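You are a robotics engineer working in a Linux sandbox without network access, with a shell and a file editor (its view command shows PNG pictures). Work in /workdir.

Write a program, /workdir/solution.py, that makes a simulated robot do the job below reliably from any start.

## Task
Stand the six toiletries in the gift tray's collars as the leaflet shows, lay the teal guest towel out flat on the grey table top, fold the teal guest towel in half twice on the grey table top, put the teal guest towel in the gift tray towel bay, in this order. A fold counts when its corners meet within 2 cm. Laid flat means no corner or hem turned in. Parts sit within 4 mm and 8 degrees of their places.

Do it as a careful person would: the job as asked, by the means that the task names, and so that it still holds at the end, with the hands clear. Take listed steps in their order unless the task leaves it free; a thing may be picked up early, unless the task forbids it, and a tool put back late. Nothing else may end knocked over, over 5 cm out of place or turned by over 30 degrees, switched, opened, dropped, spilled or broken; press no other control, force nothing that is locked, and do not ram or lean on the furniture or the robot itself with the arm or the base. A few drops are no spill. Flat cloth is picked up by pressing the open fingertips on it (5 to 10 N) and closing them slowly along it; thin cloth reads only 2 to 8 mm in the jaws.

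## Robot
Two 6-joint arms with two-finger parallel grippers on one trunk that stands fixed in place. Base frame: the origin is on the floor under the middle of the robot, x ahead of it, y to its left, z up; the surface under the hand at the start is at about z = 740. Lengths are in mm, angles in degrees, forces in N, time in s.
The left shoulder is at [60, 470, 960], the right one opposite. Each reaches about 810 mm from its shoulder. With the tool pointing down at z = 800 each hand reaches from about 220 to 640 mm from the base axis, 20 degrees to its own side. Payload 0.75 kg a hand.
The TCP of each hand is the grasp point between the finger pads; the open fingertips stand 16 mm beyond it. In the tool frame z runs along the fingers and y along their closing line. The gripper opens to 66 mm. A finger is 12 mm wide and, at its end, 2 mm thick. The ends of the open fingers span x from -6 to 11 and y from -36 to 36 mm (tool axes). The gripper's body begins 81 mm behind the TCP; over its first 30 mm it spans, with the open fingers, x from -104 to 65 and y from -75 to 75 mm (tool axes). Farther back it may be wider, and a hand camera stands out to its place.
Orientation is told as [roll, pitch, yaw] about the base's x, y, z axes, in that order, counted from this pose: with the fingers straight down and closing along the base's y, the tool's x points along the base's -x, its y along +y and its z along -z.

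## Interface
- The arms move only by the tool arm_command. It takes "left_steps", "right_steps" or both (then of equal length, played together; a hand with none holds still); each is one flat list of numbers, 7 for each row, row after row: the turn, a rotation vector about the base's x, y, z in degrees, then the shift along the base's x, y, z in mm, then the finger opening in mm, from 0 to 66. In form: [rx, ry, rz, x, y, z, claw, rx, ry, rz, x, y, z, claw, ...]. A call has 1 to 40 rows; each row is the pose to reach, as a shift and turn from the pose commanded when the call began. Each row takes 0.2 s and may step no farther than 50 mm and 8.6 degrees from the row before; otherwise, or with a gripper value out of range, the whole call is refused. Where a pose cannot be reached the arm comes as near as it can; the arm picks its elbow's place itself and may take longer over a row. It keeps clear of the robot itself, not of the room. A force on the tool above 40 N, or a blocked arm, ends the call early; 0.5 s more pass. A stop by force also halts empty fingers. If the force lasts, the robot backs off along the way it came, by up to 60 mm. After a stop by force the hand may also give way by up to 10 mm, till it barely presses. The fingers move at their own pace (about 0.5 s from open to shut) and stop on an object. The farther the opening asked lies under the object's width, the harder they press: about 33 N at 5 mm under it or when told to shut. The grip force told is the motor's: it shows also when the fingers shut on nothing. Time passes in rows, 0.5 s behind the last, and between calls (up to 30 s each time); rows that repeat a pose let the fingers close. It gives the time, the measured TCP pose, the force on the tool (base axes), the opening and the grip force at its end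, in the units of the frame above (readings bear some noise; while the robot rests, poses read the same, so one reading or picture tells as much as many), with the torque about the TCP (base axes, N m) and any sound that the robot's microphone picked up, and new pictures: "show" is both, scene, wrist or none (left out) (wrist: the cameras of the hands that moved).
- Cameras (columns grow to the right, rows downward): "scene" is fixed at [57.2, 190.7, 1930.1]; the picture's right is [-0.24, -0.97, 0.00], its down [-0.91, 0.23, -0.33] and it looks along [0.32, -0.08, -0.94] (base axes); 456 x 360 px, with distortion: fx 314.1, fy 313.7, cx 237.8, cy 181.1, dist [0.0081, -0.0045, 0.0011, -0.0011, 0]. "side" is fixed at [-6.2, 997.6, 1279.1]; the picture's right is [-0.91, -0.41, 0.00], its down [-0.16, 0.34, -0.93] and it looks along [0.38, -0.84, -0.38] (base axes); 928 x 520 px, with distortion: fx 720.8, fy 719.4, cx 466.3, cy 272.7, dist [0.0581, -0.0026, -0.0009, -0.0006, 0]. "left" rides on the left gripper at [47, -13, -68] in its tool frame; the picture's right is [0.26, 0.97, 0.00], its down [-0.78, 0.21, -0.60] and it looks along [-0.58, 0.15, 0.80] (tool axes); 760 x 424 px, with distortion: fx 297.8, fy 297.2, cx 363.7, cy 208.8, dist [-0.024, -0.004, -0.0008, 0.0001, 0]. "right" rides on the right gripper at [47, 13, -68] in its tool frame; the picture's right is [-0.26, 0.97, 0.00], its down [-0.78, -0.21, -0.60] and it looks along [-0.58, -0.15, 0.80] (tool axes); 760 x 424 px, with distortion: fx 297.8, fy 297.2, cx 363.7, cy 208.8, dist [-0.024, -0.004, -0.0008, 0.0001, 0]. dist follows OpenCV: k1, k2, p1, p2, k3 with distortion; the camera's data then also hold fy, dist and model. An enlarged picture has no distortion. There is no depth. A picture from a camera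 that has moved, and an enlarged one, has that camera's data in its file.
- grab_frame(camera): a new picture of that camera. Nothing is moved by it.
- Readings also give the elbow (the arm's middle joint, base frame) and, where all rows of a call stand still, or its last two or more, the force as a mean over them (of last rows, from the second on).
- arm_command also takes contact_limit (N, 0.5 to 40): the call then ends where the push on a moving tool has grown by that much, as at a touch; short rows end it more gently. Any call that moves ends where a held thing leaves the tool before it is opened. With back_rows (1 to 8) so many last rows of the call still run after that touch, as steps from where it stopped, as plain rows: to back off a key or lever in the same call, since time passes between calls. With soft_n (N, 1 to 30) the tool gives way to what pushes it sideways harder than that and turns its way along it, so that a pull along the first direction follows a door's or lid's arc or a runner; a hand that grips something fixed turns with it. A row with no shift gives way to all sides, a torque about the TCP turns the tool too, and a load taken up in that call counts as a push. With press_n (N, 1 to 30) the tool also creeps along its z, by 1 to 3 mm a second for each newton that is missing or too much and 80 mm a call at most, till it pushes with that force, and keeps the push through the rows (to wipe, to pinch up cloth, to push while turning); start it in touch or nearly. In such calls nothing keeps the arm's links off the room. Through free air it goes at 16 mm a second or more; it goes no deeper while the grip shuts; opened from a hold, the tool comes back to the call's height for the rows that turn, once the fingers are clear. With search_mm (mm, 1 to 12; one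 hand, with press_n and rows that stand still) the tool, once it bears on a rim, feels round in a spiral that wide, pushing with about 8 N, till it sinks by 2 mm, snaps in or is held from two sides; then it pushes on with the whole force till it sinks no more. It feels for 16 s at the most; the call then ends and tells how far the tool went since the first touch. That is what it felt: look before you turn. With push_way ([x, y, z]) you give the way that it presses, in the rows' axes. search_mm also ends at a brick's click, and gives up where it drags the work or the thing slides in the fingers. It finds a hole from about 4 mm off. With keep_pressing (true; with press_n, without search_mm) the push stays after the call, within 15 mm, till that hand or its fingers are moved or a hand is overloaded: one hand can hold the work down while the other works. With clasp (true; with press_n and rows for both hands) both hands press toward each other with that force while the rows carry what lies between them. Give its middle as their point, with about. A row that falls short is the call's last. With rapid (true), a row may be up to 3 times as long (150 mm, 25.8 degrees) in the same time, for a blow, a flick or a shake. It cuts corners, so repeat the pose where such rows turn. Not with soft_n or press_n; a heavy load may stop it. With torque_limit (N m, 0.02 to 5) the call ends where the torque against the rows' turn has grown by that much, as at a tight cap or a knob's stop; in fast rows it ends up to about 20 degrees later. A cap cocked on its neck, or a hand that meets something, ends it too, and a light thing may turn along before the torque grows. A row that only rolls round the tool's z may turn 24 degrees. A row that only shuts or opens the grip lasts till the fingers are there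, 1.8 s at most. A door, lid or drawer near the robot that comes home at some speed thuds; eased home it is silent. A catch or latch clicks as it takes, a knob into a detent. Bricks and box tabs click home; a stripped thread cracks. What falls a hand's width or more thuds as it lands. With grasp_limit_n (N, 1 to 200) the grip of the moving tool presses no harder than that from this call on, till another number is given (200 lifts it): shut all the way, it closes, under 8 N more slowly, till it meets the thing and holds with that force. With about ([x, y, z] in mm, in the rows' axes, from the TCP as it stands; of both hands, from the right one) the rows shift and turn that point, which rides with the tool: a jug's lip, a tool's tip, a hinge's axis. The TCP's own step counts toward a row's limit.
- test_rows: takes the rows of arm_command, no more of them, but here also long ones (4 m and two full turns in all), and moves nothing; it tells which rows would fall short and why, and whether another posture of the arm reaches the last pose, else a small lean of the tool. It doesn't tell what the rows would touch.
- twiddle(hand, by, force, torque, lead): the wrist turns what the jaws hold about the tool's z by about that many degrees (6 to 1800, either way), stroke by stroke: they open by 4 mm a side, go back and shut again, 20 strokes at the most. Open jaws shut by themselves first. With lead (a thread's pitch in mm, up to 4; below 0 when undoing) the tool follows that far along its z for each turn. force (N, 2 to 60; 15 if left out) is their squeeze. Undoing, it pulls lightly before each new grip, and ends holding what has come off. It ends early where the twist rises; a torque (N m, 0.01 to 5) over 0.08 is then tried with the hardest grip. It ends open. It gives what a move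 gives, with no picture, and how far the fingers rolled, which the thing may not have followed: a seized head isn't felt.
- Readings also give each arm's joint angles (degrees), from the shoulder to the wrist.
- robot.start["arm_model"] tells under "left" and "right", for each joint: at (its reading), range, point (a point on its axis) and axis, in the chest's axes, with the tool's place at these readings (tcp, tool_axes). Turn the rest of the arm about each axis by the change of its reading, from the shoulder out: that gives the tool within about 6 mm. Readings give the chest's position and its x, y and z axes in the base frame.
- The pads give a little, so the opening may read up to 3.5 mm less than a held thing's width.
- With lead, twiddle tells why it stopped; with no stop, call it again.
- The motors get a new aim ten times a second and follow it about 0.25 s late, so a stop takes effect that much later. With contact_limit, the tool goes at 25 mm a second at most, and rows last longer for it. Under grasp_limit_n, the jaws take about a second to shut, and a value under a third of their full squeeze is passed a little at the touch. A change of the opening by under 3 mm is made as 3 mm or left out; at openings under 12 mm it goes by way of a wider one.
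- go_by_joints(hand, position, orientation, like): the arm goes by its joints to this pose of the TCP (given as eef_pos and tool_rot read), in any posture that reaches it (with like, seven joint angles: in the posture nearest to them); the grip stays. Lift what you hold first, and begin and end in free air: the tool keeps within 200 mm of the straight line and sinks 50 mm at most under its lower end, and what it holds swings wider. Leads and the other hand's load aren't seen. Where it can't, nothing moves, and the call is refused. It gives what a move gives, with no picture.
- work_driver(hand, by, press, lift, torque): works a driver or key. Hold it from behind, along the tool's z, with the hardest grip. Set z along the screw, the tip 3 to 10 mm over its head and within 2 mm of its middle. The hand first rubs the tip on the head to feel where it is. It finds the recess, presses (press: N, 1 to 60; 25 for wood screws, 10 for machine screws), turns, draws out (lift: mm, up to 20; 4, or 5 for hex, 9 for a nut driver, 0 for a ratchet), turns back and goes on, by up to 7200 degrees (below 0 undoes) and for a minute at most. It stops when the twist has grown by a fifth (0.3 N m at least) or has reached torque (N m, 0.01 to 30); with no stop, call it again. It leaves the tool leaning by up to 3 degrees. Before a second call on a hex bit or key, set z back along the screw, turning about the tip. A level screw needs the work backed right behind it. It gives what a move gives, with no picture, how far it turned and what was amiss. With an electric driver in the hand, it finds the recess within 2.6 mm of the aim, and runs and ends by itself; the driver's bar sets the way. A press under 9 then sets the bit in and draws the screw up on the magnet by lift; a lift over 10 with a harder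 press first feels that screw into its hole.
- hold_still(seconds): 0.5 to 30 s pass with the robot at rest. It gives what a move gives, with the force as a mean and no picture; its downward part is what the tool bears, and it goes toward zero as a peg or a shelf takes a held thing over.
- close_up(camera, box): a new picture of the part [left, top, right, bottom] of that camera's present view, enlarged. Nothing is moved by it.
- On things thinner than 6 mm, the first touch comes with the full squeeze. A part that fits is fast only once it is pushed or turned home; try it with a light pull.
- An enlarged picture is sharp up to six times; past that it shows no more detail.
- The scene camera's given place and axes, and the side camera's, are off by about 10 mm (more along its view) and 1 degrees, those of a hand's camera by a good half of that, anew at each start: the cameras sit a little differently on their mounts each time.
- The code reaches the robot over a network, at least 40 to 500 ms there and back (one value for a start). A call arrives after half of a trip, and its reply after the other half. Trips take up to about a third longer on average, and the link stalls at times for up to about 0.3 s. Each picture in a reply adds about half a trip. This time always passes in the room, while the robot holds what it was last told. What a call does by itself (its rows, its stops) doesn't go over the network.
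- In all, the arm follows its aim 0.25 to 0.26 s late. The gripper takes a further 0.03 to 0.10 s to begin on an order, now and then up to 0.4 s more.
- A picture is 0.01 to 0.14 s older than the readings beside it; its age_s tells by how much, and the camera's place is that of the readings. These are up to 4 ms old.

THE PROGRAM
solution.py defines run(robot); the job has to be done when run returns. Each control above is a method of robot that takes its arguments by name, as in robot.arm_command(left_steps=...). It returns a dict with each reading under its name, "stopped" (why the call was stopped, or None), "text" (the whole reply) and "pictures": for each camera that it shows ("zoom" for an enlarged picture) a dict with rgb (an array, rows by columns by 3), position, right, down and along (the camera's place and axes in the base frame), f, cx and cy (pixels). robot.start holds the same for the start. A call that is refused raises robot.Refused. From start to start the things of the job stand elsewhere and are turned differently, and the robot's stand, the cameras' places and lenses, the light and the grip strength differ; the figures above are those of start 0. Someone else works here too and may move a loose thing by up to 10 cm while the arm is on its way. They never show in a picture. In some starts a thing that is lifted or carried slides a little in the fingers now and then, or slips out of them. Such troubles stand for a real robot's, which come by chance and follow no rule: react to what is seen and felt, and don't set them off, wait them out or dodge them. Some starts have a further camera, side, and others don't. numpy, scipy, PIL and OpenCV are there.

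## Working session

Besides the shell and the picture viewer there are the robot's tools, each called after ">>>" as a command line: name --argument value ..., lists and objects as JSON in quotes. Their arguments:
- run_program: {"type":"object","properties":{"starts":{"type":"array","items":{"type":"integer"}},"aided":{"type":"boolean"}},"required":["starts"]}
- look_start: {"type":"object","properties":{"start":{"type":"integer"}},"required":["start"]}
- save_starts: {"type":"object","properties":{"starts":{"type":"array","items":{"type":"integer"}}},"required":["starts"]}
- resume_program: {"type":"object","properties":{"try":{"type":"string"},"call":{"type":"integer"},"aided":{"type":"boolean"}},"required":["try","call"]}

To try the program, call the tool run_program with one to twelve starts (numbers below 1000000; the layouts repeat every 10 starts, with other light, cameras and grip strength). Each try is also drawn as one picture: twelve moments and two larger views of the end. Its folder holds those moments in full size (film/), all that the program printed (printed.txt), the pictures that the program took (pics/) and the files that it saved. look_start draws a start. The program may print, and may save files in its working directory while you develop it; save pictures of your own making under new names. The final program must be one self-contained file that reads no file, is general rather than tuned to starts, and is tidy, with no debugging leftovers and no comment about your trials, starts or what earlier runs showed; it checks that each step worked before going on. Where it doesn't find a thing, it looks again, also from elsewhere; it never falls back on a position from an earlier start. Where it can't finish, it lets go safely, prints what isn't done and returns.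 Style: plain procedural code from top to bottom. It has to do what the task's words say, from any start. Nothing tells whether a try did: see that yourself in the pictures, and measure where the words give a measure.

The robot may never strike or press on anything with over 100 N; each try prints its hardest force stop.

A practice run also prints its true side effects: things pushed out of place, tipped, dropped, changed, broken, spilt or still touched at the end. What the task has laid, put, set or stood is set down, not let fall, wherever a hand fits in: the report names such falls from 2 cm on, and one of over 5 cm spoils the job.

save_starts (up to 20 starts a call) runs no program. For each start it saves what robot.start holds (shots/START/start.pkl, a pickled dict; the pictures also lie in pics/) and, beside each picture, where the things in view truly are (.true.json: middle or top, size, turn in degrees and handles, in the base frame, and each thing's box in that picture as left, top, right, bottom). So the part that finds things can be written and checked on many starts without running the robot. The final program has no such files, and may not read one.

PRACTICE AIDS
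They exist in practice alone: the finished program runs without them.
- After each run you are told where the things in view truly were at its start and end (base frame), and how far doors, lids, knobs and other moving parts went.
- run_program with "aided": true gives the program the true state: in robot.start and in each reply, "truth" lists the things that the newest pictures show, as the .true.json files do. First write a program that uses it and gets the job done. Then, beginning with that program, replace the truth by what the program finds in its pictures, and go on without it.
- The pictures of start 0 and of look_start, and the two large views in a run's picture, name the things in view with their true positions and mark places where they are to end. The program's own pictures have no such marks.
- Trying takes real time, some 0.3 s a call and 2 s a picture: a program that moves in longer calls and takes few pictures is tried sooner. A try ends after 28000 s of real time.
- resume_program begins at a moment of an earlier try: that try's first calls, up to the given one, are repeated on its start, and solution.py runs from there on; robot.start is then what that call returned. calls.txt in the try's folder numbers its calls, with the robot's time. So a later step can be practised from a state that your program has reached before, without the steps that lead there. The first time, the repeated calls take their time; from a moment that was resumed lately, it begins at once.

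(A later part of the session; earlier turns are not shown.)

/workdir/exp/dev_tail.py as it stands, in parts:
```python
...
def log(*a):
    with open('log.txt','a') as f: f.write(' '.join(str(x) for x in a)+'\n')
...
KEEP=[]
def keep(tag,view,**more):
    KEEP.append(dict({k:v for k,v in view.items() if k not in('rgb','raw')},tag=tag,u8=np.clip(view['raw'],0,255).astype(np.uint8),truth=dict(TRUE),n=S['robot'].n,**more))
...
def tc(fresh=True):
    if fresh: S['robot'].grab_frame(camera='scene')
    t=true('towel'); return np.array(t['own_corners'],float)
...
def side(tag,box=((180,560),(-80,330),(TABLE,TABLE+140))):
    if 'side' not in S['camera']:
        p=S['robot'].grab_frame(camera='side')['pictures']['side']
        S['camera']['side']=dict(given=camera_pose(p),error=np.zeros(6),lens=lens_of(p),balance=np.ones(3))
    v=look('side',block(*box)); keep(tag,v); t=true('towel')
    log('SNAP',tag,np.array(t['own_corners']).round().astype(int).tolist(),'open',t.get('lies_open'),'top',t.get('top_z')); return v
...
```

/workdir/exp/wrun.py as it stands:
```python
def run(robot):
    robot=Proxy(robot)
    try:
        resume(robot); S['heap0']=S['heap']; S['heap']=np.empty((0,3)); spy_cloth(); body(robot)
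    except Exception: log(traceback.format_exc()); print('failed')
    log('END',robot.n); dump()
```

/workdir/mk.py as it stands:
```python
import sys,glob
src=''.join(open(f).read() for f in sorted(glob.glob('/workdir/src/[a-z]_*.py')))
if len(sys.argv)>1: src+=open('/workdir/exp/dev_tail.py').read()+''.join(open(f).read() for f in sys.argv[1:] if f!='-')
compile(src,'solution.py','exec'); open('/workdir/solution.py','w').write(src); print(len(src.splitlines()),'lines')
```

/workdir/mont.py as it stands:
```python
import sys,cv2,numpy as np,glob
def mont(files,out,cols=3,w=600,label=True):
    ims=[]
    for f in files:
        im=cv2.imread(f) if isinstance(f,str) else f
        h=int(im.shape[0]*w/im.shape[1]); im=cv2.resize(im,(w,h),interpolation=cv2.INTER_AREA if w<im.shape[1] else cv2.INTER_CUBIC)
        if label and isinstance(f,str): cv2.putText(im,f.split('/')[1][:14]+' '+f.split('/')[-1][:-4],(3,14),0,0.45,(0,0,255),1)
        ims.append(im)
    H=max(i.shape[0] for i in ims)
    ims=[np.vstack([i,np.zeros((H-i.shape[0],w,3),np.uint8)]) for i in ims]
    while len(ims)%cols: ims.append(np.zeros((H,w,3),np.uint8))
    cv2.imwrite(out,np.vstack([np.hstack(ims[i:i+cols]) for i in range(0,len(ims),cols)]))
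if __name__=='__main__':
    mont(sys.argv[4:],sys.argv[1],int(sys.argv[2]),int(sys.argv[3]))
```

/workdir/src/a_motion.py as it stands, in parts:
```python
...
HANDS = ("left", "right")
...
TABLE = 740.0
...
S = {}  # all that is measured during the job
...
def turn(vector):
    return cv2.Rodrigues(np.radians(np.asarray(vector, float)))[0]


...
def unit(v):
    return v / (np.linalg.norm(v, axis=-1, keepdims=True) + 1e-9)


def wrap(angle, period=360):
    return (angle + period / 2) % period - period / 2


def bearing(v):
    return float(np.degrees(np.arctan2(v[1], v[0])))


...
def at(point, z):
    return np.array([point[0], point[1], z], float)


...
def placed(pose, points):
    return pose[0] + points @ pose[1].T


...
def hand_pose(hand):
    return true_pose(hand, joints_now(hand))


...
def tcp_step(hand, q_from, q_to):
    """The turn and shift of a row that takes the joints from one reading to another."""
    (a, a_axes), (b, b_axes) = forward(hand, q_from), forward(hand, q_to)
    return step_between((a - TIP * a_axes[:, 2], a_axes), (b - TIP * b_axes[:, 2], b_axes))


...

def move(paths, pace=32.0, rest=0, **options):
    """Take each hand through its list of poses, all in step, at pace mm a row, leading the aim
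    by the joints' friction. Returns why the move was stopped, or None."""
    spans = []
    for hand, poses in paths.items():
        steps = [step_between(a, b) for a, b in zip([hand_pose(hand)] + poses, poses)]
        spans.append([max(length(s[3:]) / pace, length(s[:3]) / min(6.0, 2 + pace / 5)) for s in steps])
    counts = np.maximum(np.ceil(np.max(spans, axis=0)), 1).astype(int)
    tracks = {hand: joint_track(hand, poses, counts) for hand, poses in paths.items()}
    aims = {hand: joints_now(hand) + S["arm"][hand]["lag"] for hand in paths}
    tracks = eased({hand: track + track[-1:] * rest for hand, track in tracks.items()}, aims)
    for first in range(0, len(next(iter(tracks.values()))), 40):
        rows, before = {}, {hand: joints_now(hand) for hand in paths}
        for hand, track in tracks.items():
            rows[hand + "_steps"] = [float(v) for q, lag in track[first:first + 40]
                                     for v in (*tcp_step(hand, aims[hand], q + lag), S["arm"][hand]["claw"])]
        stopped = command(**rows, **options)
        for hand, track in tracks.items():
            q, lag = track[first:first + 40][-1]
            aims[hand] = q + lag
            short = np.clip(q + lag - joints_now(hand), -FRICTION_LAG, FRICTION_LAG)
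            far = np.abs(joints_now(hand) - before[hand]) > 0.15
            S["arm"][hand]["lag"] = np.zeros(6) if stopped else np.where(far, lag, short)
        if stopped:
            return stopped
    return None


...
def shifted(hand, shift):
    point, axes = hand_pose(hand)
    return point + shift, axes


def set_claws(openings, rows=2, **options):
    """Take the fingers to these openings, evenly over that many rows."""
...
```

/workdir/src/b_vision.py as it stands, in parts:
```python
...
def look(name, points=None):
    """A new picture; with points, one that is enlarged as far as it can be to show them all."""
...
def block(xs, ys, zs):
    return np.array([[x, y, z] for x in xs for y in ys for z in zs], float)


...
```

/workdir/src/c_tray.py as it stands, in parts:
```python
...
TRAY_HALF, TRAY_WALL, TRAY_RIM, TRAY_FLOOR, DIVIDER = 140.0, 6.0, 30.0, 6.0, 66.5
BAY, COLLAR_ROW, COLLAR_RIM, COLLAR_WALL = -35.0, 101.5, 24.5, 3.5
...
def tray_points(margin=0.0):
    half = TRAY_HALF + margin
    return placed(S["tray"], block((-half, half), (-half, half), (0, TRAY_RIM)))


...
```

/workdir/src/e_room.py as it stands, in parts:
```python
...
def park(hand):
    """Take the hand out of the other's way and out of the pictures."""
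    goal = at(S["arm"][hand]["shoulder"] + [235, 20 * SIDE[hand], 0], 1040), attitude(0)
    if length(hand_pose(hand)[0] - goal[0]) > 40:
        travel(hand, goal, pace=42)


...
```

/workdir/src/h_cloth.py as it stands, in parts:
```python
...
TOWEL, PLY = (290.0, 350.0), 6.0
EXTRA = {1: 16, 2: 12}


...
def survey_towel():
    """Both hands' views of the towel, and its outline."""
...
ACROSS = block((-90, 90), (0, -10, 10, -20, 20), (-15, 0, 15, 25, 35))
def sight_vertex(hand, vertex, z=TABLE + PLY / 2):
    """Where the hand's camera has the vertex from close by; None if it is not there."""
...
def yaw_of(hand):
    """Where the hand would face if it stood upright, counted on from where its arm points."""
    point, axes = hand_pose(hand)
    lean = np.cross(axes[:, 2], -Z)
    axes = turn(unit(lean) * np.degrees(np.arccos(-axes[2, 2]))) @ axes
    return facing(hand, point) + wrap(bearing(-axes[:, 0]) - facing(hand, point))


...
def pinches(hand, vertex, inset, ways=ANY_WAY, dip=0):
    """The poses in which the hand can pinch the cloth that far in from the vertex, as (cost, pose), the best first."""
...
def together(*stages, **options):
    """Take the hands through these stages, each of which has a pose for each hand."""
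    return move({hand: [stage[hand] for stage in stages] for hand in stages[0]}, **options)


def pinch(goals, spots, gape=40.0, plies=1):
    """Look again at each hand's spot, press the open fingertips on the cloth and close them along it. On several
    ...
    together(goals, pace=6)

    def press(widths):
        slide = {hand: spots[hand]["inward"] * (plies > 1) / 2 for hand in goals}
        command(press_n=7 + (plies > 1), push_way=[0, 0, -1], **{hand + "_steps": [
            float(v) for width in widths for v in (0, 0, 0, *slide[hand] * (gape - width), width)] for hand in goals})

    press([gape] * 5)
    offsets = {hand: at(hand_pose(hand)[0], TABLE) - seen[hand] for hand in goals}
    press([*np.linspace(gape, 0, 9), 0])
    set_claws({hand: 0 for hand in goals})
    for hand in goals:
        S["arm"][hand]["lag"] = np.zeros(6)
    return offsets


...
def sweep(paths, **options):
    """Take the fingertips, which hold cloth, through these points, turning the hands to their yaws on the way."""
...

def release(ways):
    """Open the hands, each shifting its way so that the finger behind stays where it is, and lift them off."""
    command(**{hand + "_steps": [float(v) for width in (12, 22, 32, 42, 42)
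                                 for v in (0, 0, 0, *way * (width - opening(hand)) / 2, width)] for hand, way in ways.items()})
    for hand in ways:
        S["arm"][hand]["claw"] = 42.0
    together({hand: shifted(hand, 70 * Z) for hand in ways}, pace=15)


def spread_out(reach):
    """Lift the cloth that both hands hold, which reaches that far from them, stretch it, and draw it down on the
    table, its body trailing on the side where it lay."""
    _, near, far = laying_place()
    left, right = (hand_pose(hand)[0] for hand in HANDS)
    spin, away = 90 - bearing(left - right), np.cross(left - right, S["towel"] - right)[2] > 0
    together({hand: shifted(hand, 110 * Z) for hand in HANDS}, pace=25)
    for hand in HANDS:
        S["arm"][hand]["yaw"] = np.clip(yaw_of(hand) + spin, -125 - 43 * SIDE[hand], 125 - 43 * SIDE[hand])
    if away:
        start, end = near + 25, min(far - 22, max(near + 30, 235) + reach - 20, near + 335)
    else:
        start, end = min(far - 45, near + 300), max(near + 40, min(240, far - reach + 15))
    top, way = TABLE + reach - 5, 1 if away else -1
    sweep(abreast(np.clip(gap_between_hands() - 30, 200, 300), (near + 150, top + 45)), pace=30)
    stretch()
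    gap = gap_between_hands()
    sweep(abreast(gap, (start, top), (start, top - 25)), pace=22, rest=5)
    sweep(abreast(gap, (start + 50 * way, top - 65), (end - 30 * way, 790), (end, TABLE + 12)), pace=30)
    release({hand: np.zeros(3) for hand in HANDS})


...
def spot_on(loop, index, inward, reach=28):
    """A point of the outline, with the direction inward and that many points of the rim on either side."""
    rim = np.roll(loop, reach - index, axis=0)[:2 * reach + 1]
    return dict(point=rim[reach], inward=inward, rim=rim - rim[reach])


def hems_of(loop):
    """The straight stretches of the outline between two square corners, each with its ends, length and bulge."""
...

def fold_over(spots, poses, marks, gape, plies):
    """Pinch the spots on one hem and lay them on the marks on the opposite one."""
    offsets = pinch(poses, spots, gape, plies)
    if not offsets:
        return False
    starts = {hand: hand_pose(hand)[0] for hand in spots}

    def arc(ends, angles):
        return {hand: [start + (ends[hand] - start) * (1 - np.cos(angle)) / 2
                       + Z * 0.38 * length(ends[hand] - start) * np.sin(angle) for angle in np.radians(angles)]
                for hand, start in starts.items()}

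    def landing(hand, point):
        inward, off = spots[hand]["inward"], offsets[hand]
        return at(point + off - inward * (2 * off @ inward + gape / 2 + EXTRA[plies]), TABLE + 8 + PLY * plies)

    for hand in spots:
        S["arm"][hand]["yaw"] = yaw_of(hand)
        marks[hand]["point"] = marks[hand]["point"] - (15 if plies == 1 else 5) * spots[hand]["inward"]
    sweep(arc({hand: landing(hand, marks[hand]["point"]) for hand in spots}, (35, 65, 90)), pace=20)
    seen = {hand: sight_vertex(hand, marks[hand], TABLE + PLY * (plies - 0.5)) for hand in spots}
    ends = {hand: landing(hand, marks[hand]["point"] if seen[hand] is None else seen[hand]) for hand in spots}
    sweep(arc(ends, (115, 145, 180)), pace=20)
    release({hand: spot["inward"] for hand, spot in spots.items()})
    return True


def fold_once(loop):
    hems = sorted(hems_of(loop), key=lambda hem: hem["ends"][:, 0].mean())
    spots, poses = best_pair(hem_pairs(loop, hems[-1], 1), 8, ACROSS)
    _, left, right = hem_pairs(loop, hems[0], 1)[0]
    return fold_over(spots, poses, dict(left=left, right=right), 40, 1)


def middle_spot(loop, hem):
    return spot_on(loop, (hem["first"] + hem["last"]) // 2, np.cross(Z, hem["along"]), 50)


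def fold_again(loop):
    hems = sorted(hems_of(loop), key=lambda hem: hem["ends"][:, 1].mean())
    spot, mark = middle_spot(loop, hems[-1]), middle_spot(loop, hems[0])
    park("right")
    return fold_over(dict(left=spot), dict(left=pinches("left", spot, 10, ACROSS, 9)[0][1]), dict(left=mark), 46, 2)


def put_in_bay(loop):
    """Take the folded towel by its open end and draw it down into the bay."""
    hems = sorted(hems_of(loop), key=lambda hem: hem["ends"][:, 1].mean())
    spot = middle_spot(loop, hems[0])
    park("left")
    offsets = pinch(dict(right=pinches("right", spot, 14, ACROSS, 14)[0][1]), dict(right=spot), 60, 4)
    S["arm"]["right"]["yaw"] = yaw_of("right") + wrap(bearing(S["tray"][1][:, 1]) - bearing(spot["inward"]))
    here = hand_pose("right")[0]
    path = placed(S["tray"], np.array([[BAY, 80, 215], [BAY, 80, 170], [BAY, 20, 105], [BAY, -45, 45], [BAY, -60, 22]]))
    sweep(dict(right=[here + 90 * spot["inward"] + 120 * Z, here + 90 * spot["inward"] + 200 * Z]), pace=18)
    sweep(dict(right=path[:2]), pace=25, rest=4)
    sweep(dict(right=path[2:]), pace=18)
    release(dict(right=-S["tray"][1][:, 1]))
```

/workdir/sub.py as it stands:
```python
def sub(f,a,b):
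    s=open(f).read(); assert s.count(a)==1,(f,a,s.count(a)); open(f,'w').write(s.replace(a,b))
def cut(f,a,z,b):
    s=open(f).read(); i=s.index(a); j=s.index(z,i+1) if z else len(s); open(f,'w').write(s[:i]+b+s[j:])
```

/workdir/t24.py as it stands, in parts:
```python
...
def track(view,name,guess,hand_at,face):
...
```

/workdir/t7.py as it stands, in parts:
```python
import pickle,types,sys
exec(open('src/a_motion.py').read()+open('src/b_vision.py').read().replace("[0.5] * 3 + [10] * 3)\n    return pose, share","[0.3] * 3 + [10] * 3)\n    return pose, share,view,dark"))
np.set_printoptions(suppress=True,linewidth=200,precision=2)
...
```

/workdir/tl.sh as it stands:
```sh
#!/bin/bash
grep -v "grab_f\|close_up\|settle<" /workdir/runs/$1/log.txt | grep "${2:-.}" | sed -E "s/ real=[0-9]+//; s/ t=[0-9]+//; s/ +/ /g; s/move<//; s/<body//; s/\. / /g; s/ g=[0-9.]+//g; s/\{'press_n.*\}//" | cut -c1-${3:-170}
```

View /workdir/v/a.png

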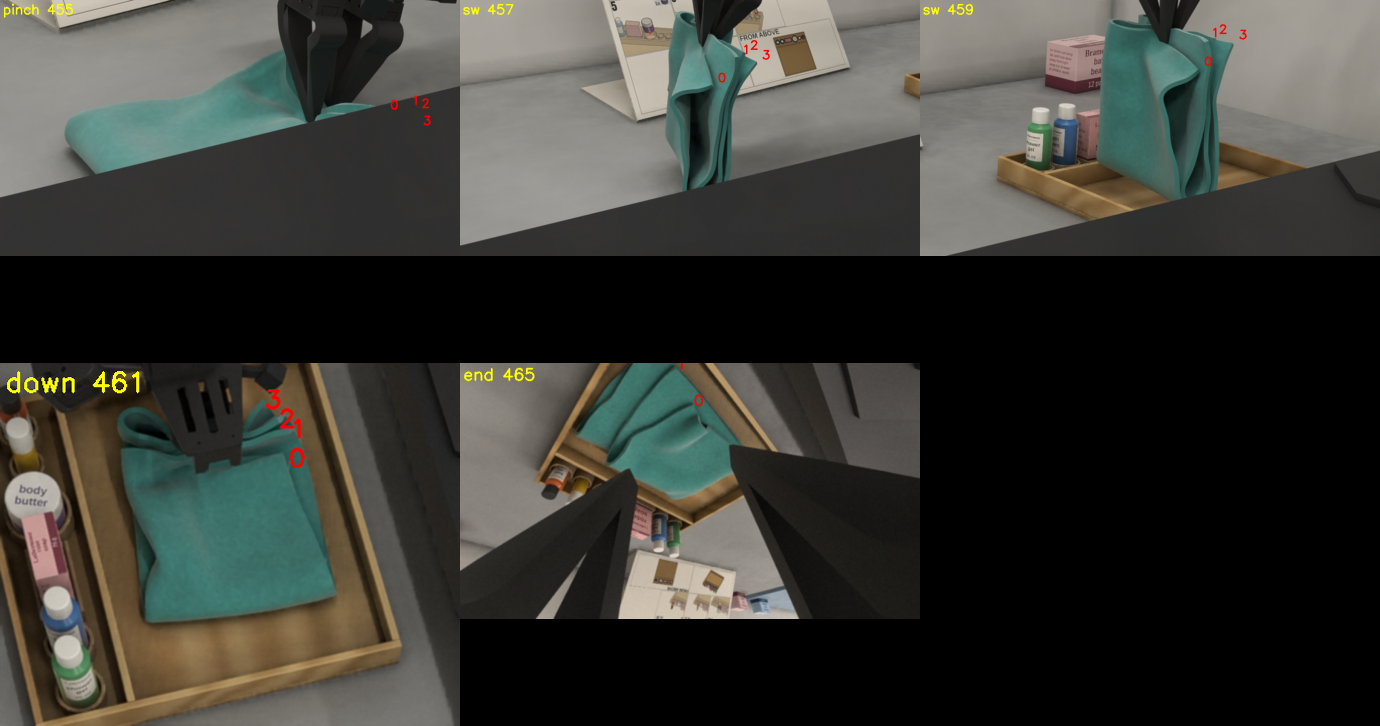

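```bash
cd /workdir; cat sub.py; cat exp/w4.py exp/w3.py; cat dev.py | head -40; python3 - <<'E'
import cv2,numpy as np
ims=[cv2.resize(cv2.imread(__import__('glob').glob(f'shots/{i}/pics/*scene.png')[0])[20:270,40:420],None,fx=1,fy=1) for i in range(10)]
for i,m in enumerate(ims): cv2.putText(m,str(i),(5,22),0,.8,(0,255,255),2)
ims+= [ims[0]*0]*2
cv2.imwrite('v/a.png',np.vstack([np.hstack(ims[i:i+4]) for i in (0,4,8)]))
E
```

```text
def sub(f,a,b):
    s=open(f).read(); assert s.count(a)==1,(f,a,s.count(a)); open(f,'w').write(s.replace(a,b))
def cut(f,a,z,b):
    s=open(f).read(); i=s.index(a); j=s.index(z,i+1) if z else len(s); open(f,'w').write(s[:i]+b+s[j:])
CLOSE=False
def body(robot):
    loop=survey_towel()[1]; KEEP.clear()
    G=globals(); rl=release; sv=sight_vertex
    def release_(h):
        side('end',((250,420),(-60,200),(TABLE,TABLE+60))); rl(h)
    def sv_(*a):
        if opening('left')<20: side('mid',((250,420),(50,300),(TABLE,TABLE+130)))
        return sv(*a)
    G['release'],G['sight_vertex']=release_,sv_
    fold_again(loop); survey_towel()
    go('left',(np.array([330,270,850.]),attitude(-90,30))); keep('a',look('left',block((240,400),(-50,160),(TABLE,TABLE+40))))
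def body(robot):
    if 'towel' not in S: S['towel']=at(S['heap0'].mean(0),TABLE)
    G=globals(); lf=lies_flat; count=[0]
    def lies_flat_(h):
        count[0]+=1; return lf(h) or count[0]>MAXN
    G['lies_flat']=lies_flat_
    lay_flat()
MAXN=1
import pickle,types,sys,glob,time
exec(''.join(open(f).read() for f in sorted(glob.glob('/workdir/src/[a-y]_*.py'))))
np.set_printoptions(suppress=True,linewidth=200,precision=2)
def tr(r,name):
    for t in r.get('truth') or []:
        if t['name']==name: return t
def boot(start):
    rb=types.SimpleNamespace(start=start); set_up_arms(rb); set_up_cameras(rb); return rb
def draw(view,sets,k=1):
    im=np.clip(view['rgb'],0,255).astype(np.uint8)[...,::-1].copy()
    if k!=1: im=cv2.resize(im,None,fx=k,fy=k,interpolation=cv2.INTER_CUBIC)
    for P,c in sets:
        if len(P)==0: continue
        for u in (project(view,P)+.5)*k-.5:
            if np.abs(u).max()<5000: cv2.circle(im,(int(u[0]*16),int(u[1]*16)),12,c,-1,cv2.LINE_AA,4)
    return im
from mont import mont
NAMES={'bath foam':'small bath foam bottle','soap':'rose soap carton','shower gel':'small shower gel bottle','bath oil':'bath oil vial','lip balm':'lip balm stick','body butter':'body butter jar','towel':'teal guest towel','tray':'gift tray','leaflet':'gift set leaflet'}
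def load(run):
    K,s=pickle.load(open(f'/workdir/runs/{run}/keep.pkl','rb')); S.clear(); S.update(s)
    for k in K:
        k['raw']=k['u8'].astype(np.float32); k['rgb']=k['raw']*S['camera'][k['name']]['balance'].astype(np.float32)
    return K
import json
def state(run):
    S.clear(); S.update(pickle.load(open(f'/workdir/runs/{run}/state.pkl','rb')))
def pic(run,f,name=None,op=None):
    p=json.load(open(f'/workdir/runs/{run}/pics/{f}.json')); p['rgb']=cv2.imread(f'/workdir/runs/{run}/pics/{f}.png')[...,::-1].copy()
    v=view_of(name or f.split('_')[1],p)
    if op is not None: v['opening']=op
    return v
```

View /workdir/v/a.png

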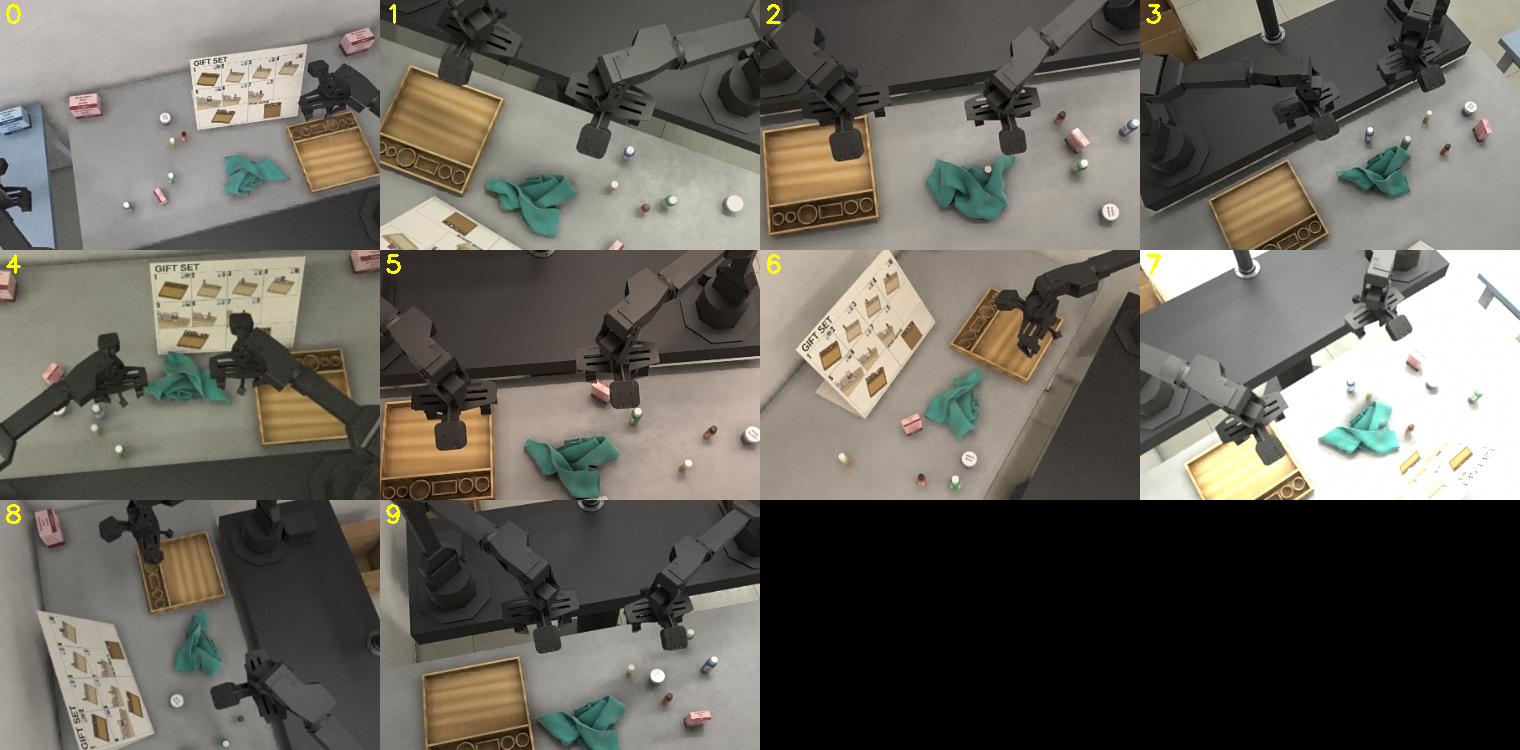

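```bash
cd /workdir; python3 - <<'E'
from sub import *
f='src/h_cloth.py'
sub(f,"EXTRA = {1: 16, 2: 12}\n","")
sub(f,"def fold_over(spots, poses, marks, gape, plies):","def fold_over(spots, poses, marks, gape, plies, allowance):")
sub(f,"return at(point + off - inward * (2 * off @ inward + gape / 2 + EXTRA[plies]), TABLE + 8 + PLY * plies)","return at(point + off - inward * (2 * off @ inward + gape / 2) + allowance, TABLE + 8 + PLY * plies)")
sub(f,"dict(left=left, right=right), 40, 1)","dict(left=left, right=right), 40, 1, 16 * X + 8 * Y)")
cut(f,"def fold_again(loop):",None,'''def fold_again(loop):
    hems = sorted(hems_of(loop), key=lambda hem: hem["ends"][:, 1].mean())
    spot, mark = middle_spot(loop, hems[0]), middle_spot(loop, hems[-1])
    park("right")
    return fold_over(dict(left=spot), dict(left=pinches("left", spot, 12, ACROSS, 9)[0][1]), dict(left=mark), 50, 2, -8 * Y)


def put_in_bay(loop):
    """Take the folded towel by its crease and draw it down into the bay."""
    hems = sorted(hems_of(loop), key=lambda hem: hem["ends"][:, 1].mean())
    spot = middle_spot(loop, hems[0])
    park("left")
    offsets = pinch(dict(right=pinches("right", spot, 14, ACROSS, 14)[0][1]), dict(right=spot), 60, 4)
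    S["arm"]["right"]["yaw"] = yaw_of("right") + wrap(bearing(S["tray"][1][:, 1]) - bearing(spot["inward"]))
    here = hand_pose("right")[0]
    path = placed(S["tray"], np.array([[BAY, 85, 215], [BAY, 85, 160], [BAY, 30, 110], [BAY, -35, 50], [BAY, -55, 24]]))
    sweep(dict(right=[here + 90 * spot["inward"] + 120 * Z, here + 90 * spot["inward"] + 200 * Z]), pace=18)
    sweep(dict(right=path[:2]), pace=25, rest=4)
    sweep(dict(right=path[2:]), pace=18)
    release(dict(right=S["tray"][1][:, 1] * -1))
''')
E
cat > exp/w7.py <<'E'
def body(robot):
    loop=survey_towel()[1]; KEEP.clear()
    G=globals(); rl=release; sw=sweep
    def release_(h):
        log('   before release',tc().round().astype(int).tolist()); rl(h)
    G['release']=release_
    fold_once(loop); loop=survey_towel()[1]
    fold_again(loop); loop=survey_towel()[1]
    def sweep_(*a,**k):
        p=hand_pose('right')[0]
        if p[2]<770: side('pinch',((p[0]-80,p[0]+80),(p[1]-40,p[1]+180),(TABLE,TABLE+50)))
        sw(*a,**k); p=hand_pose('right')[0]
        v=look('scene',block((p[0]-100,p[0]+100),(p[1]-60,p[1]+200),(TABLE,p[2]))) if p[2]<800 else side('sw',((p[0]-80,p[0]+80),(p[1]-40,p[1]+100),(p[2]-190,p[2]+20)))
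        if p[2]<800: keep('down',v); log(tc(False).tolist())
    G['sweep']=sweep_
    put_in_bay(loop)
    park('right'); keep('end',look('scene',tray_points())); log(tc(False).tolist())
E
python3 mk.py exp/w7.py exp/wrun.py
```

```text
2057 lines
```

>>> resume_program --try "022_start8" --call 399 --aided true

```text
start 8: the program ran to its end; ended at 713 s after 59 calls; force stops 0; side effects: none; picture: runs/029_start8/film.png
truly, at the start (base frame, mm): small shower gel bottle middle [365.0, 186.0, 783.0], turned 171.0 degrees; small bath foam bottle middle [486.0, 189.0, 783.0], turned 138.0 degrees; rose soap carton middle [456.0, 260.0, 775.0], turned -11.0 degrees; body butter jar middle [483.0, 16.0, 760.0], turned 115.0 degrees; lip balm stick middle [462.0, 317.0, 773.0], turned 52.0 degrees; bath oil vial middle [294.0, 125.0, 772.0], turned 94.0 degrees; teal guest towel middle [362.0, -147.0, 764.0], its own corners [[359.0, -67.0, 743.0], [306.0, -154.0, 743.0], [308.0, -286.0, 743.0], [415.0, -75.0, 753.0]], 23% lying open; grey table top top [528.0, -150.0, 740.0], turned 90.0 degrees; gift tray towel bay top [328.0, -460.0, 746.0], turned 90.0 degrees; gift tray middle [363.0, -460.0, 755.0], turned -90.0 degrees; gift set leaflet middle [708.0, -93.0, 873.0], turned -81.0 degrees
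truly, at the end (base frame, mm): small shower gel bottle middle [467.0, -349.0, 789.0], turned -171.0 degrees; small bath foam bottle middle [466.0, -388.0, 789.0], turned 167.0 degrees; rose soap carton middle [467.0, -441.0, 781.0], turned -90.0 degrees; body butter jar middle [467.0, -501.0, 766.0], turned 160.0 degrees; lip balm stick middle [466.0, -545.0, 779.0], turned 2.0 degrees; bath oil vial middle [467.0, -576.0, 778.0], turned 110.0 degrees; teal guest towel middle [325.0, -468.0, 763.0], its own corners [[233.0, -465.0, 764.0], [248.0, -409.0, 749.0], [239.0, -398.0, 752.0], [236.0, -409.0, 760.0]], 26% lying open; grey table top top [528.0, -150.0, 740.0], turned 90.0 degrees; gift tray towel bay top [330.0, -461.0, 746.0], turned 90.0 degrees; gift tray middle [365.0, -461.0, 755.0], turned -90.0 degrees
```

```bash
cd /workdir; ./tl.sh 029_start8 "SHOW\|SNAP\|release\|press\|sight\|^\[\|MARK\|sweep" 220; python3 sv.py 4 420 029_start8
```

```text
SHOW [[238, 304, 747], [528, 298, 746], [528, -44, 743], [235, -53, 743]] open 0.98 top 750.0 hems [(284, 7), (338, 6), (282, 3), (354, 10)]
MARK 402
 sight left [526.5 273.5 740 ] -> [528.6 273.6 740 ] true [528 298 746.]
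 sight right [527.3 -21.9 740 ] -> [537.4 -23.2 740 ] true [528 -44 743.]
#408 press<pinch<fold_over<fold_once l n=5 [522.3 274.3 744.6] F=[-0.7 -0.6 12 ] o=40.3 r n=5 [533.7 -18.8 749.5] F=[-8.3 -5.9 9.1] o=40.1  
#409 press<pinch<fold_over<fold_once l n=10 [523.6 274.2 745 ] F=[-0.3 0 9.8] o=3.7 r n=10 [538.8 -18.3 749.2] F=[-6.6 -5.1 11.6] o=2.4  
#411 sweep<fold_over<fold_once l n=10 [407.2 278.9 825.7] F=[ 9 -6.9 -2.8] o=3.6 r n=10 [409.4 -19.7 826.2] F=[ -8.3 -10.3 0 ] o=2.4 
 sight left [257 277.6 740 ] -> [246 275.3 740 ] true [249 303 747.]
 sight right [257 -32.6 740 ] -> None true [253 -53 743.]
#414 sweep<fold_over<fold_once l n=9 [289.8 283.9 760.4] F=[ 3.5 -6.1 3.9] o=3.5 r n=9 [296.8 -19.8 759.8] F=[1 5 4.] o=2.4 
 before release [[250, 303, 748], [293, 305, 769], [287, -32, 766], [252, -52, 743]]
#416 release<release_<fold_over<fold_once l n=5 [267.6 292.9 752.7] F=[ 6.3 -3.1 -4.1] o=42.2 r n=5 [281.7 -31.3 748.4] F=[4.3 4.7 0.1] o=40.1 
#417 together<release<release_ l n=5 [270.4 288.5 825.3] F=[-0.9 1.7 -5.2] o=42.2 r n=5 [281.7 -27.1 822.3] F=[ 1.4 0.7 -6 ] o=43.0 
SHOW [[248, 300, 747], [265, 307, 752], [247, -42, 749], [244, -53, 743]] open 0.52 top 761.0 hems [(137, 2), (350, 2), (144, 9), (351, 7)]
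MARK 420
 sight left [322.8 -56 740 ] -> [330.9 -55.9 740 ] true [247 -42 749.]
#426 press<pinch<fold_over<fold_again l n=5 [331.1 -43.6 747.6] F=[-2.6 4.9 13.1] o=49.1  
#427 press<pinch<fold_over<fold_again l n=10 [330 -30.2 747.5] F=[ 3.9 -13.1 10.1] o=9.1  
#429 sweep<fold_over<fold_again l n=15 [326.2 123.2 840.5] F=[ 7 -9.8 -2.7] o=7.7 
 sight left [327.3 297 740 ] -> [334.4 293.8 740 ] true [268 296 752.]
#431 sweep<fold_over<fold_again l n=11 [332 249.7 766.9] F=[ 0.5 -1.7 3.4] o=7.7 
 before release [[249, 291, 748], [268, 296, 752], [264, 250, 806], [276, 206, 768]]
#433 release<release_<fold_over<fold_again l n=5 [329.4 268.1 759.5] F=[ 5.8 -6.7 -4.3] o=41.8 
#434 together<release<release_ l n=5 [334.9 266.3 834.9] F=[ 0 1.8 -5.3] o=41.6 
SHOW [[248, 293, 747], [266, 298, 746], [254, 301, 753], [243, 291, 758]] open 0.27 top 781.0 hems [(143, 5), (161, 4), (151, 7), (174, 5)]
MARK 437
 sight right [319.5 116.5 740 ] -> [330.8 111.8 740 ] true [266 298 746.]
#443 press<pinch<put_in_bay r n=5 [331.7 128.6 754 ] F=[ -4.2 -10.3 10 ] o=60.1  
#444 press<pinch<put_in_bay r n=10 [337.6 162 755.3] F=[ -3.6 -14 10.9] o=8.2  
SNAP pinch [[248, 292, 747], [266, 300, 746], [253, 300, 753], [243, 288, 758]] open 0.25 top 783.0
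#448 sweep<sweep_<put_in_bay r n=16 [327.6 250.1 917.3] F=[ 0.6 0.6 -5.8] o=7.6 
SNAP sw [[259, 271, 744], [288, 280, 753], [280, 287, 757], [269, 291, 780]] open 0.13 top 936.0
#450 sweep<sweep_<put_in_bay r n=40 [ 329 -379.8 926.2] F=[0.1 1.7 2.8] o=7.4 
SNAP sw [[228, -445, 786], [247, -405, 774], [241, -394, 777], [237, -384, 795]] open 0.1 top 954.0
#452 sweep<sweep_<put_in_bay r n=14 [ 333.5 -517.4 770.1] F=[-7.1 3.1 9.6] o=7.7 
[[233.0, -464.0, 764.0], [248.0, -409.0, 749.0], [239.0, -399.0, 751.0], [236.0, -411.0, 760.0]]
 before release [[233, -464, 764], [248, -409, 749], [239, -399, 751], [236, -411, 760]]
#455 release<release_<put_in_bay r n=5 [ 334.1 -534.6 768.8] F=[-5.4 3.2 2.7] o=42.2 
#456 together<release<release_ r n=5 [ 335.1 -534.9 838.9] F=[-1.1 1.2 -5.6] o=42.2 
[[233.0, -465.0, 764.0], [248.0, -409.0, 749.0], [239.0, -398.0, 752.0], [236.0, -409.0, 760.0]]
```

View /workdir/v/a.png

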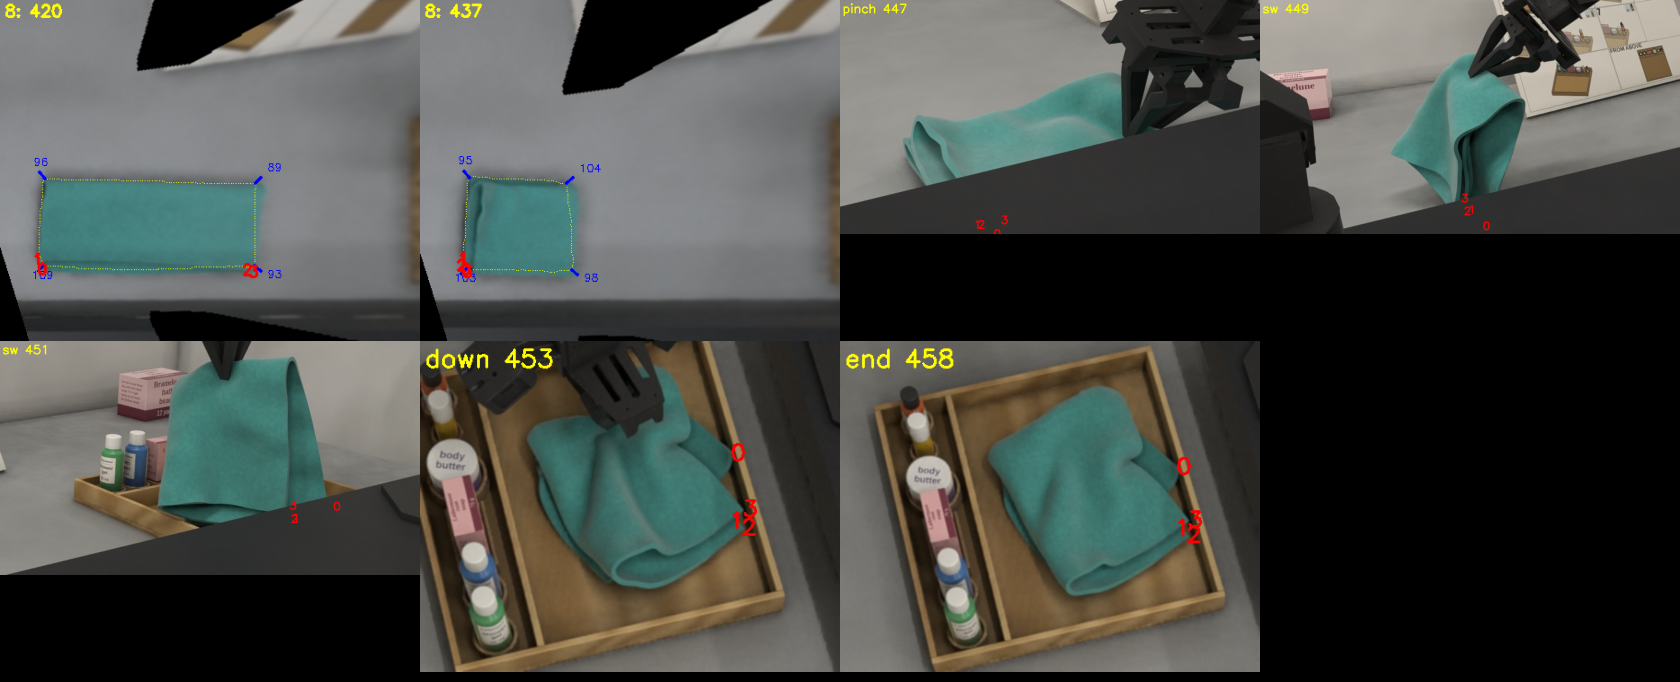

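```bash
cd /workdir; python3 - <<'E'
from sub import *
f='src/a_motion.py'
sub(f,'''def move(paths, pace=32.0, rest=0, **options):
    """Take each hand through its list of poses, all in step, at pace mm a row, leading the aim
    by the joints' friction. Returns why the move was stopped, or None."""''','''def move(paths, pace=32.0, rest=0, widen=0.0, **options):
    """Take each hand through its list of poses, all in step, at pace mm a row, leading the aim by the joints'
    friction, while the fingers part by widen mm a row. Returns why the move was stopped, or None."""''')
sub(f,'''            rows[hand + "_steps"] = [float(v) for q, lag in track[first:first + 40]
                                     for v in (*tcp_step(hand, aims[hand], q + lag), S["arm"][hand]["claw"])]
''','''            rows[hand + "_steps"] = []
            for q, lag in track[first:first + 40]:
                S["arm"][hand]["claw"] = min(66.0, S["arm"][hand]["claw"] + widen)
                rows[hand + "_steps"] += [float(v) for v in (*tcp_step(hand, aims[hand], q + lag), S["arm"][hand]["claw"])]
''')
f='src/h_cloth.py'
cut(f,"def release(ways):","def spread_out",'''def release(ways):
    """Open the hands, each shifting its way so that the finger behind stays where it is, and lift them off."""
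    together({hand: shifted(hand, 18 * way + 3 * Z) for hand, way in ways.items()}, pace=4.8, widen=10.5)
    together({hand: shifted(hand, 70 * Z) for hand in ways}, pace=15)


''')
sub(f,"    release({hand: np.zeros(3) for hand in HANDS})","    set_claws({hand: 42 for hand in HANDS}, rows=4)\n    together({hand: shifted(hand, 70 * Z) for hand in HANDS}, pace=15)")
sub(f,'''    offsets = {hand: at(hand_pose(hand)[0], TABLE) - seen[hand] for hand in goals}
''','''    offsets = {}
    for hand in goals:
        tip = hand_pose(hand)[0]
        close = sight_vertex(hand, dict(spots[hand], point=seen[hand]), tip[2] + PLY * plies / 3)
        offsets[hand] = at(tip, TABLE) - (seen[hand] if close is None else close)
''')
sub(f,"(35, 65, 90)), pace=20)","(35, 65, 95, 125)), pace=20)")
sub(f,"(115, 145, 180)), pace=20)","(150, 180)), pace=12)")
sub(f,"40, 1, 16 * X + 8 * Y)","40, 1, 5 * X - 8 * Y)")
cut(f,"def fold_again(loop):",None,'''def fold_again(loop):
    hems = sorted(hems_of(loop), key=lambda hem: hem["ends"][:, 1].mean())
    spot, mark = middle_spot(loop, hems[-1]), middle_spot(loop, hems[0])
    park("right")
    return fold_over(dict(left=spot), dict(left=pinches("left", spot, 12, ACROSS, 9)[0][1]), dict(left=mark), 50, 2, 8 * Y)


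def put_in_bay(loop):
    """Take the folded towel by its four corners and draw it down into the bay."""
    hems = hems_of(loop)
    end, middle = min(hems, key=lambda hem: hem["ends"][:, 1].mean()), np.mean([hem["ends"][0] for hem in hems], axis=0)
    spot = spot_on(loop, end["first"] + 10, turn(Z * -20) @ np.cross(Z, end["along"]))
    park("left")
    pinch(dict(right=pinches("right", spot, 12, ACROSS, 25)[0][1]), dict(right=spot), 44, 4)
    here, spin = hand_pose("right")[0], wrap(bearing(S["tray"][1][:, 0]) - bearing(end["along"]))
    trail = turn(Z * spin) @ (middle - at(here, TABLE))
    goal = placed(S["tray"], BAY * X + TRAY_FLOOR * Z) - trail
    S["arm"]["right"]["yaw"] = yaw_of("right") + spin
    sweep(dict(right=[here + trail + 130 * Z, here + trail + 250 * Z]), pace=18)
    sweep(dict(right=[goal + 1.9 * trail + 250 * Z, goal + 1.9 * trail + 200 * Z]), pace=25, rest=4)
    sweep(dict(right=[goal + 1.1 * trail + 135 * Z, goal + 0.3 * trail + 50 * Z, goal + 16 * Z]), pace=18)
    release(dict(right=-unit(trail)))
''')
sub('exp/w7.py',"log('   before release',tc().round().astype(int).tolist()); rl(h)","log('   before release',tc().round().astype(int).tolist()); rl(h)\n    G['CLOSE']=True")
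E
python3 mk.py exp/w7.py exp/wrun.py
```

```text
2064 lines
```

>>> resume_program --try "022_start8" --call 399 --aided true

```text
start 8: the program ran to its end; ended at 716 s after 64 calls; force stops 0; side effects: none; picture: runs/030_start8/film.png
truly, at the start (base frame, mm): small shower gel bottle middle [365.0, 186.0, 783.0], turned 171.0 degrees; small bath foam bottle middle [486.0, 189.0, 783.0], turned 138.0 degrees; rose soap carton middle [456.0, 260.0, 775.0], turned -11.0 degrees; body butter jar middle [483.0, 16.0, 760.0], turned 115.0 degrees; lip balm stick middle [462.0, 317.0, 773.0], turned 52.0 degrees; bath oil vial middle [294.0, 125.0, 772.0], turned 94.0 degrees; teal guest towel middle [362.0, -147.0, 764.0], its own corners [[359.0, -67.0, 743.0], [306.0, -154.0, 743.0], [308.0, -286.0, 743.0], [415.0, -75.0, 753.0]], 23% lying open; grey table top top [528.0, -150.0, 740.0], turned 90.0 degrees; gift tray towel bay top [328.0, -460.0, 746.0], turned 90.0 degrees; gift tray middle [363.0, -460.0, 755.0], turned -90.0 degrees; gift set leaflet middle [708.0, -93.0, 873.0], turned -81.0 degrees
truly, at the end (base frame, mm): small shower gel bottle middle [467.0, -349.0, 789.0], turned -171.0 degrees; small bath foam bottle middle [466.0, -388.0, 789.0], turned 167.0 degrees; rose soap carton middle [467.0, -441.0, 781.0], turned -90.0 degrees; body butter jar middle [467.0, -501.0, 766.0], turned 160.0 degrees; lip balm stick middle [466.0, -544.0, 779.0], turned 2.0 degrees; bath oil vial middle [467.0, -576.0, 778.0], turned 110.0 degrees; teal guest towel middle [341.0, -473.0, 762.0], its own corners [[255.0, -515.0, 760.0], [256.0, -525.0, 749.0], [276.0, -531.0, 752.0], [274.0, -525.0, 749.0]], 25% lying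 open; grey table top top [528.0, -150.0, 740.0], turned 90.0 degrees; gift tray towel bay top [329.0, -461.0, 746.0], turned 90.0 degrees; gift tray middle [364.0, -461.0, 755.0], turned -90.0 degrees
```

```bash
cd /workdir; ./tl.sh 030_start8 "SHOW\|SNAP\|release\|press\|sight\|^\[\|MARK\|sweep\|Err\|File" 220; python3 sv.py 5 380 030_start8
```

```text
SHOW [[238, 304, 747], [528, 298, 746], [528, -44, 743], [235, -53, 743]] open 0.98 top 750.0 hems [(284, 7), (338, 6), (282, 3), (354, 10)]
MARK 402
 sight left [526.4 273.3 740 ] -> [528.3 273.5 740 ] true [528 298 746.]
 sight right [527.4 -22.1 740 ] -> [537.5 -23.4 740 ] true [528 -44 743.]
#408 press<pinch<fold_over<fold_once l n=5 [522.2 273.7 744.7] F=[-1.6 -0.5 11.8] o=40.4 r n=5 [533.6 -19.4 749.3] F=[-6.5 -4.4 8.1] o=40.2  
 sight left [528.3 273.5 740 ] -> [528.7 276.6 740 ] true [528 298 745.]
 sight right [537.5 -23.4 740 ] -> [534.2 -33.5 740 ] true [529 -43 743.]
#411 press<pinch<fold_over<fold_once l n=10 [524 273.8 745 ] F=[-6.6 3.8 10 ] o=3.4 r n=10 [540 -17.7 749.3] F=[-0.4 -1 9.9] o=2.5  
#413 sweep<fold_over<fold_once l n=18 [333.5 268.3 818.2] F=[ 5.6 -7.4 -3.3] o=3.4 r n=18 [327 -28.7 811.2] F=[ 7 14.8 -2.9] o=2.4 
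 sight left [257 277.8 740 ] -> [248.8 277.3 740 ] true [252 303 747.]
 sight right [257 -32.4 740 ] -> [258.6 -32.8 740 ] true [253 -52 743.]
#416 sweep<fold_over<fold_once l n=9 [281.2 268.6 756.6] F=[ 1.6 -3.3 3.5] o=3.4 r n=9 [287.7 -28.5 760 ] F=[0.5 4.1 4.2] o=2.4 
 before release [[247, 302, 747], [287, 289, 758], [277, -42, 768], [254, -52, 743]]
#418 together<release<release_ l n=4 [264.3 271.7 758.1] F=[ 5.6 -4.2 -5.4] o=41.9 r n=4 [270.6 -32.7 757 ] F=[ 6.1 10.3 -4.7] o=42.1 
#419 together<release<release_ l n=5 [264.2 271.1 826.7] F=[-0.4 2.1 -5.8] o=41.9 r n=5 [271.4 -31 828.2] F=[ 1.3 0.1 -5.5] o=42.1 
SHOW [[245, 301, 746], [242, 295, 753], [257, -50, 751], [253, -50, 743]] open 0.52 top 765.0 hems [(136, 6), (348, 3), (133, 2), (350, 8)]
MARK 422
 sight left [319 300 740.] -> [312.9 300.6 740 ] true [245 301 746.]
#428 press<pinch<fold_over<fold_again l n=5 [312.2 289.5 744.9] F=[0.2 1.6 4.5] o=49.9  
 sight left [312.9 300.6 740 ] -> [334.7 300.8 740 ] true [245 301 746.]
#430 press<pinch<fold_over<fold_again l n=10 [312.6 266.5 744.8] F=[-3.1 4.2 10.6] o=9.1  
#432 sweep<fold_over<fold_again l n=16 [306.8 52.5 830.9] F=[-5.1 11 0.7] o=8.8 
 sight left [330.3 -51 740 ] -> [328.6 -50.7 740 ] true [257 -45 752.]
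#434 sweep<fold_over<fold_again l n=9 [305.8 -6.2 760.7] F=[-5.4 12.3 4.6] o=8.8 
 before release [[246, 25, 776], [240, 3, 786], [257, -45, 751], [252, -46, 743]]
#436 together<release<release_ l n=4 [304.5 -21.8 761.2] F=[-5.4 15.9 2 ] o=41.9 
#437 together<release<release_ l n=5 [305.4 -24.3 824.9] F=[ 0 1.1 -5.5] o=41.9 
SHOW [[235, -26, 754], [233, -37, 747], [256, -44, 749], [251, -44, 743]] open 0.28 top 783.0 hems [(155, 8), (167, 2), (144, 5), (169, 5)]
MARK 440
 sight right [261.1 -44.8 740 ] -> [257.3 -46.4 740 ] true [256 -44 749.]
#447 press<pinch<put_in_bay r n=5 [262.5 -33.5 753.3] F=[-4.4 -9.7 9.8] o=44.2  
 sight right [257.3 -46.4 740 ] -> [258.4 -45.5 740 ] true [251 -43 743.]
#449 press<pinch<put_in_bay r n=10 [274 -8.8 751.3] F=[-3.5 -9 10.7] o=8.3  
SNAP pinch [[246, -9, 764], [247, -8, 755], [271, -13, 755], [268, -10, 749]] open 0.26 top 782.0
#453 sweep<sweep_<put_in_bay r n=21 [314.8 45.3 979 ] F=[ 9.1 18.3 2.8] o=7.7 
SNAP sw [[284, 53, 990], [287, 47, 980], [310, 43, 986], [309, 45, 979]] open 0.11 top 994.0
#455 sweep<sweep_<put_in_bay r n=30 [ 366.2 -415.4 958.1] F=[0.1 1.2 2.7] o=7.7 
SNAP sw [[341, -407, 972], [343, -413, 964], [366, -416, 968], [364, -416, 960]] open 0.1 top 974.0
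#457 sweep<sweep_<put_in_bay r n=15 [ 288.8 -516.3 769 ] F=[2.2 1.6 5.5] o=7.7 
[[263.0, -511.0, 782.0], [266.0, -515.0, 774.0], [289.0, -518.0, 778.0], [287.0, -518.0, 770.0]]
 before release [[263, -511, 782], [266, -515, 774], [289, -518, 778], [287, -518, 770]]
#460 together<release<release_ r n=4 [ 277.9 -529.8 771.8] F=[ 6.1 0.8 -5.2] o=41.9 
#461 together<release<release_ r n=5 [ 278.7 -530.3 841.2] F=[ 0.2 0.9 -5.7] o=41.9 
[[255.0, -515.0, 760.0], [256.0, -525.0, 749.0], [276.0, -531.0, 752.0], [274.0, -525.0, 749.0]]
```

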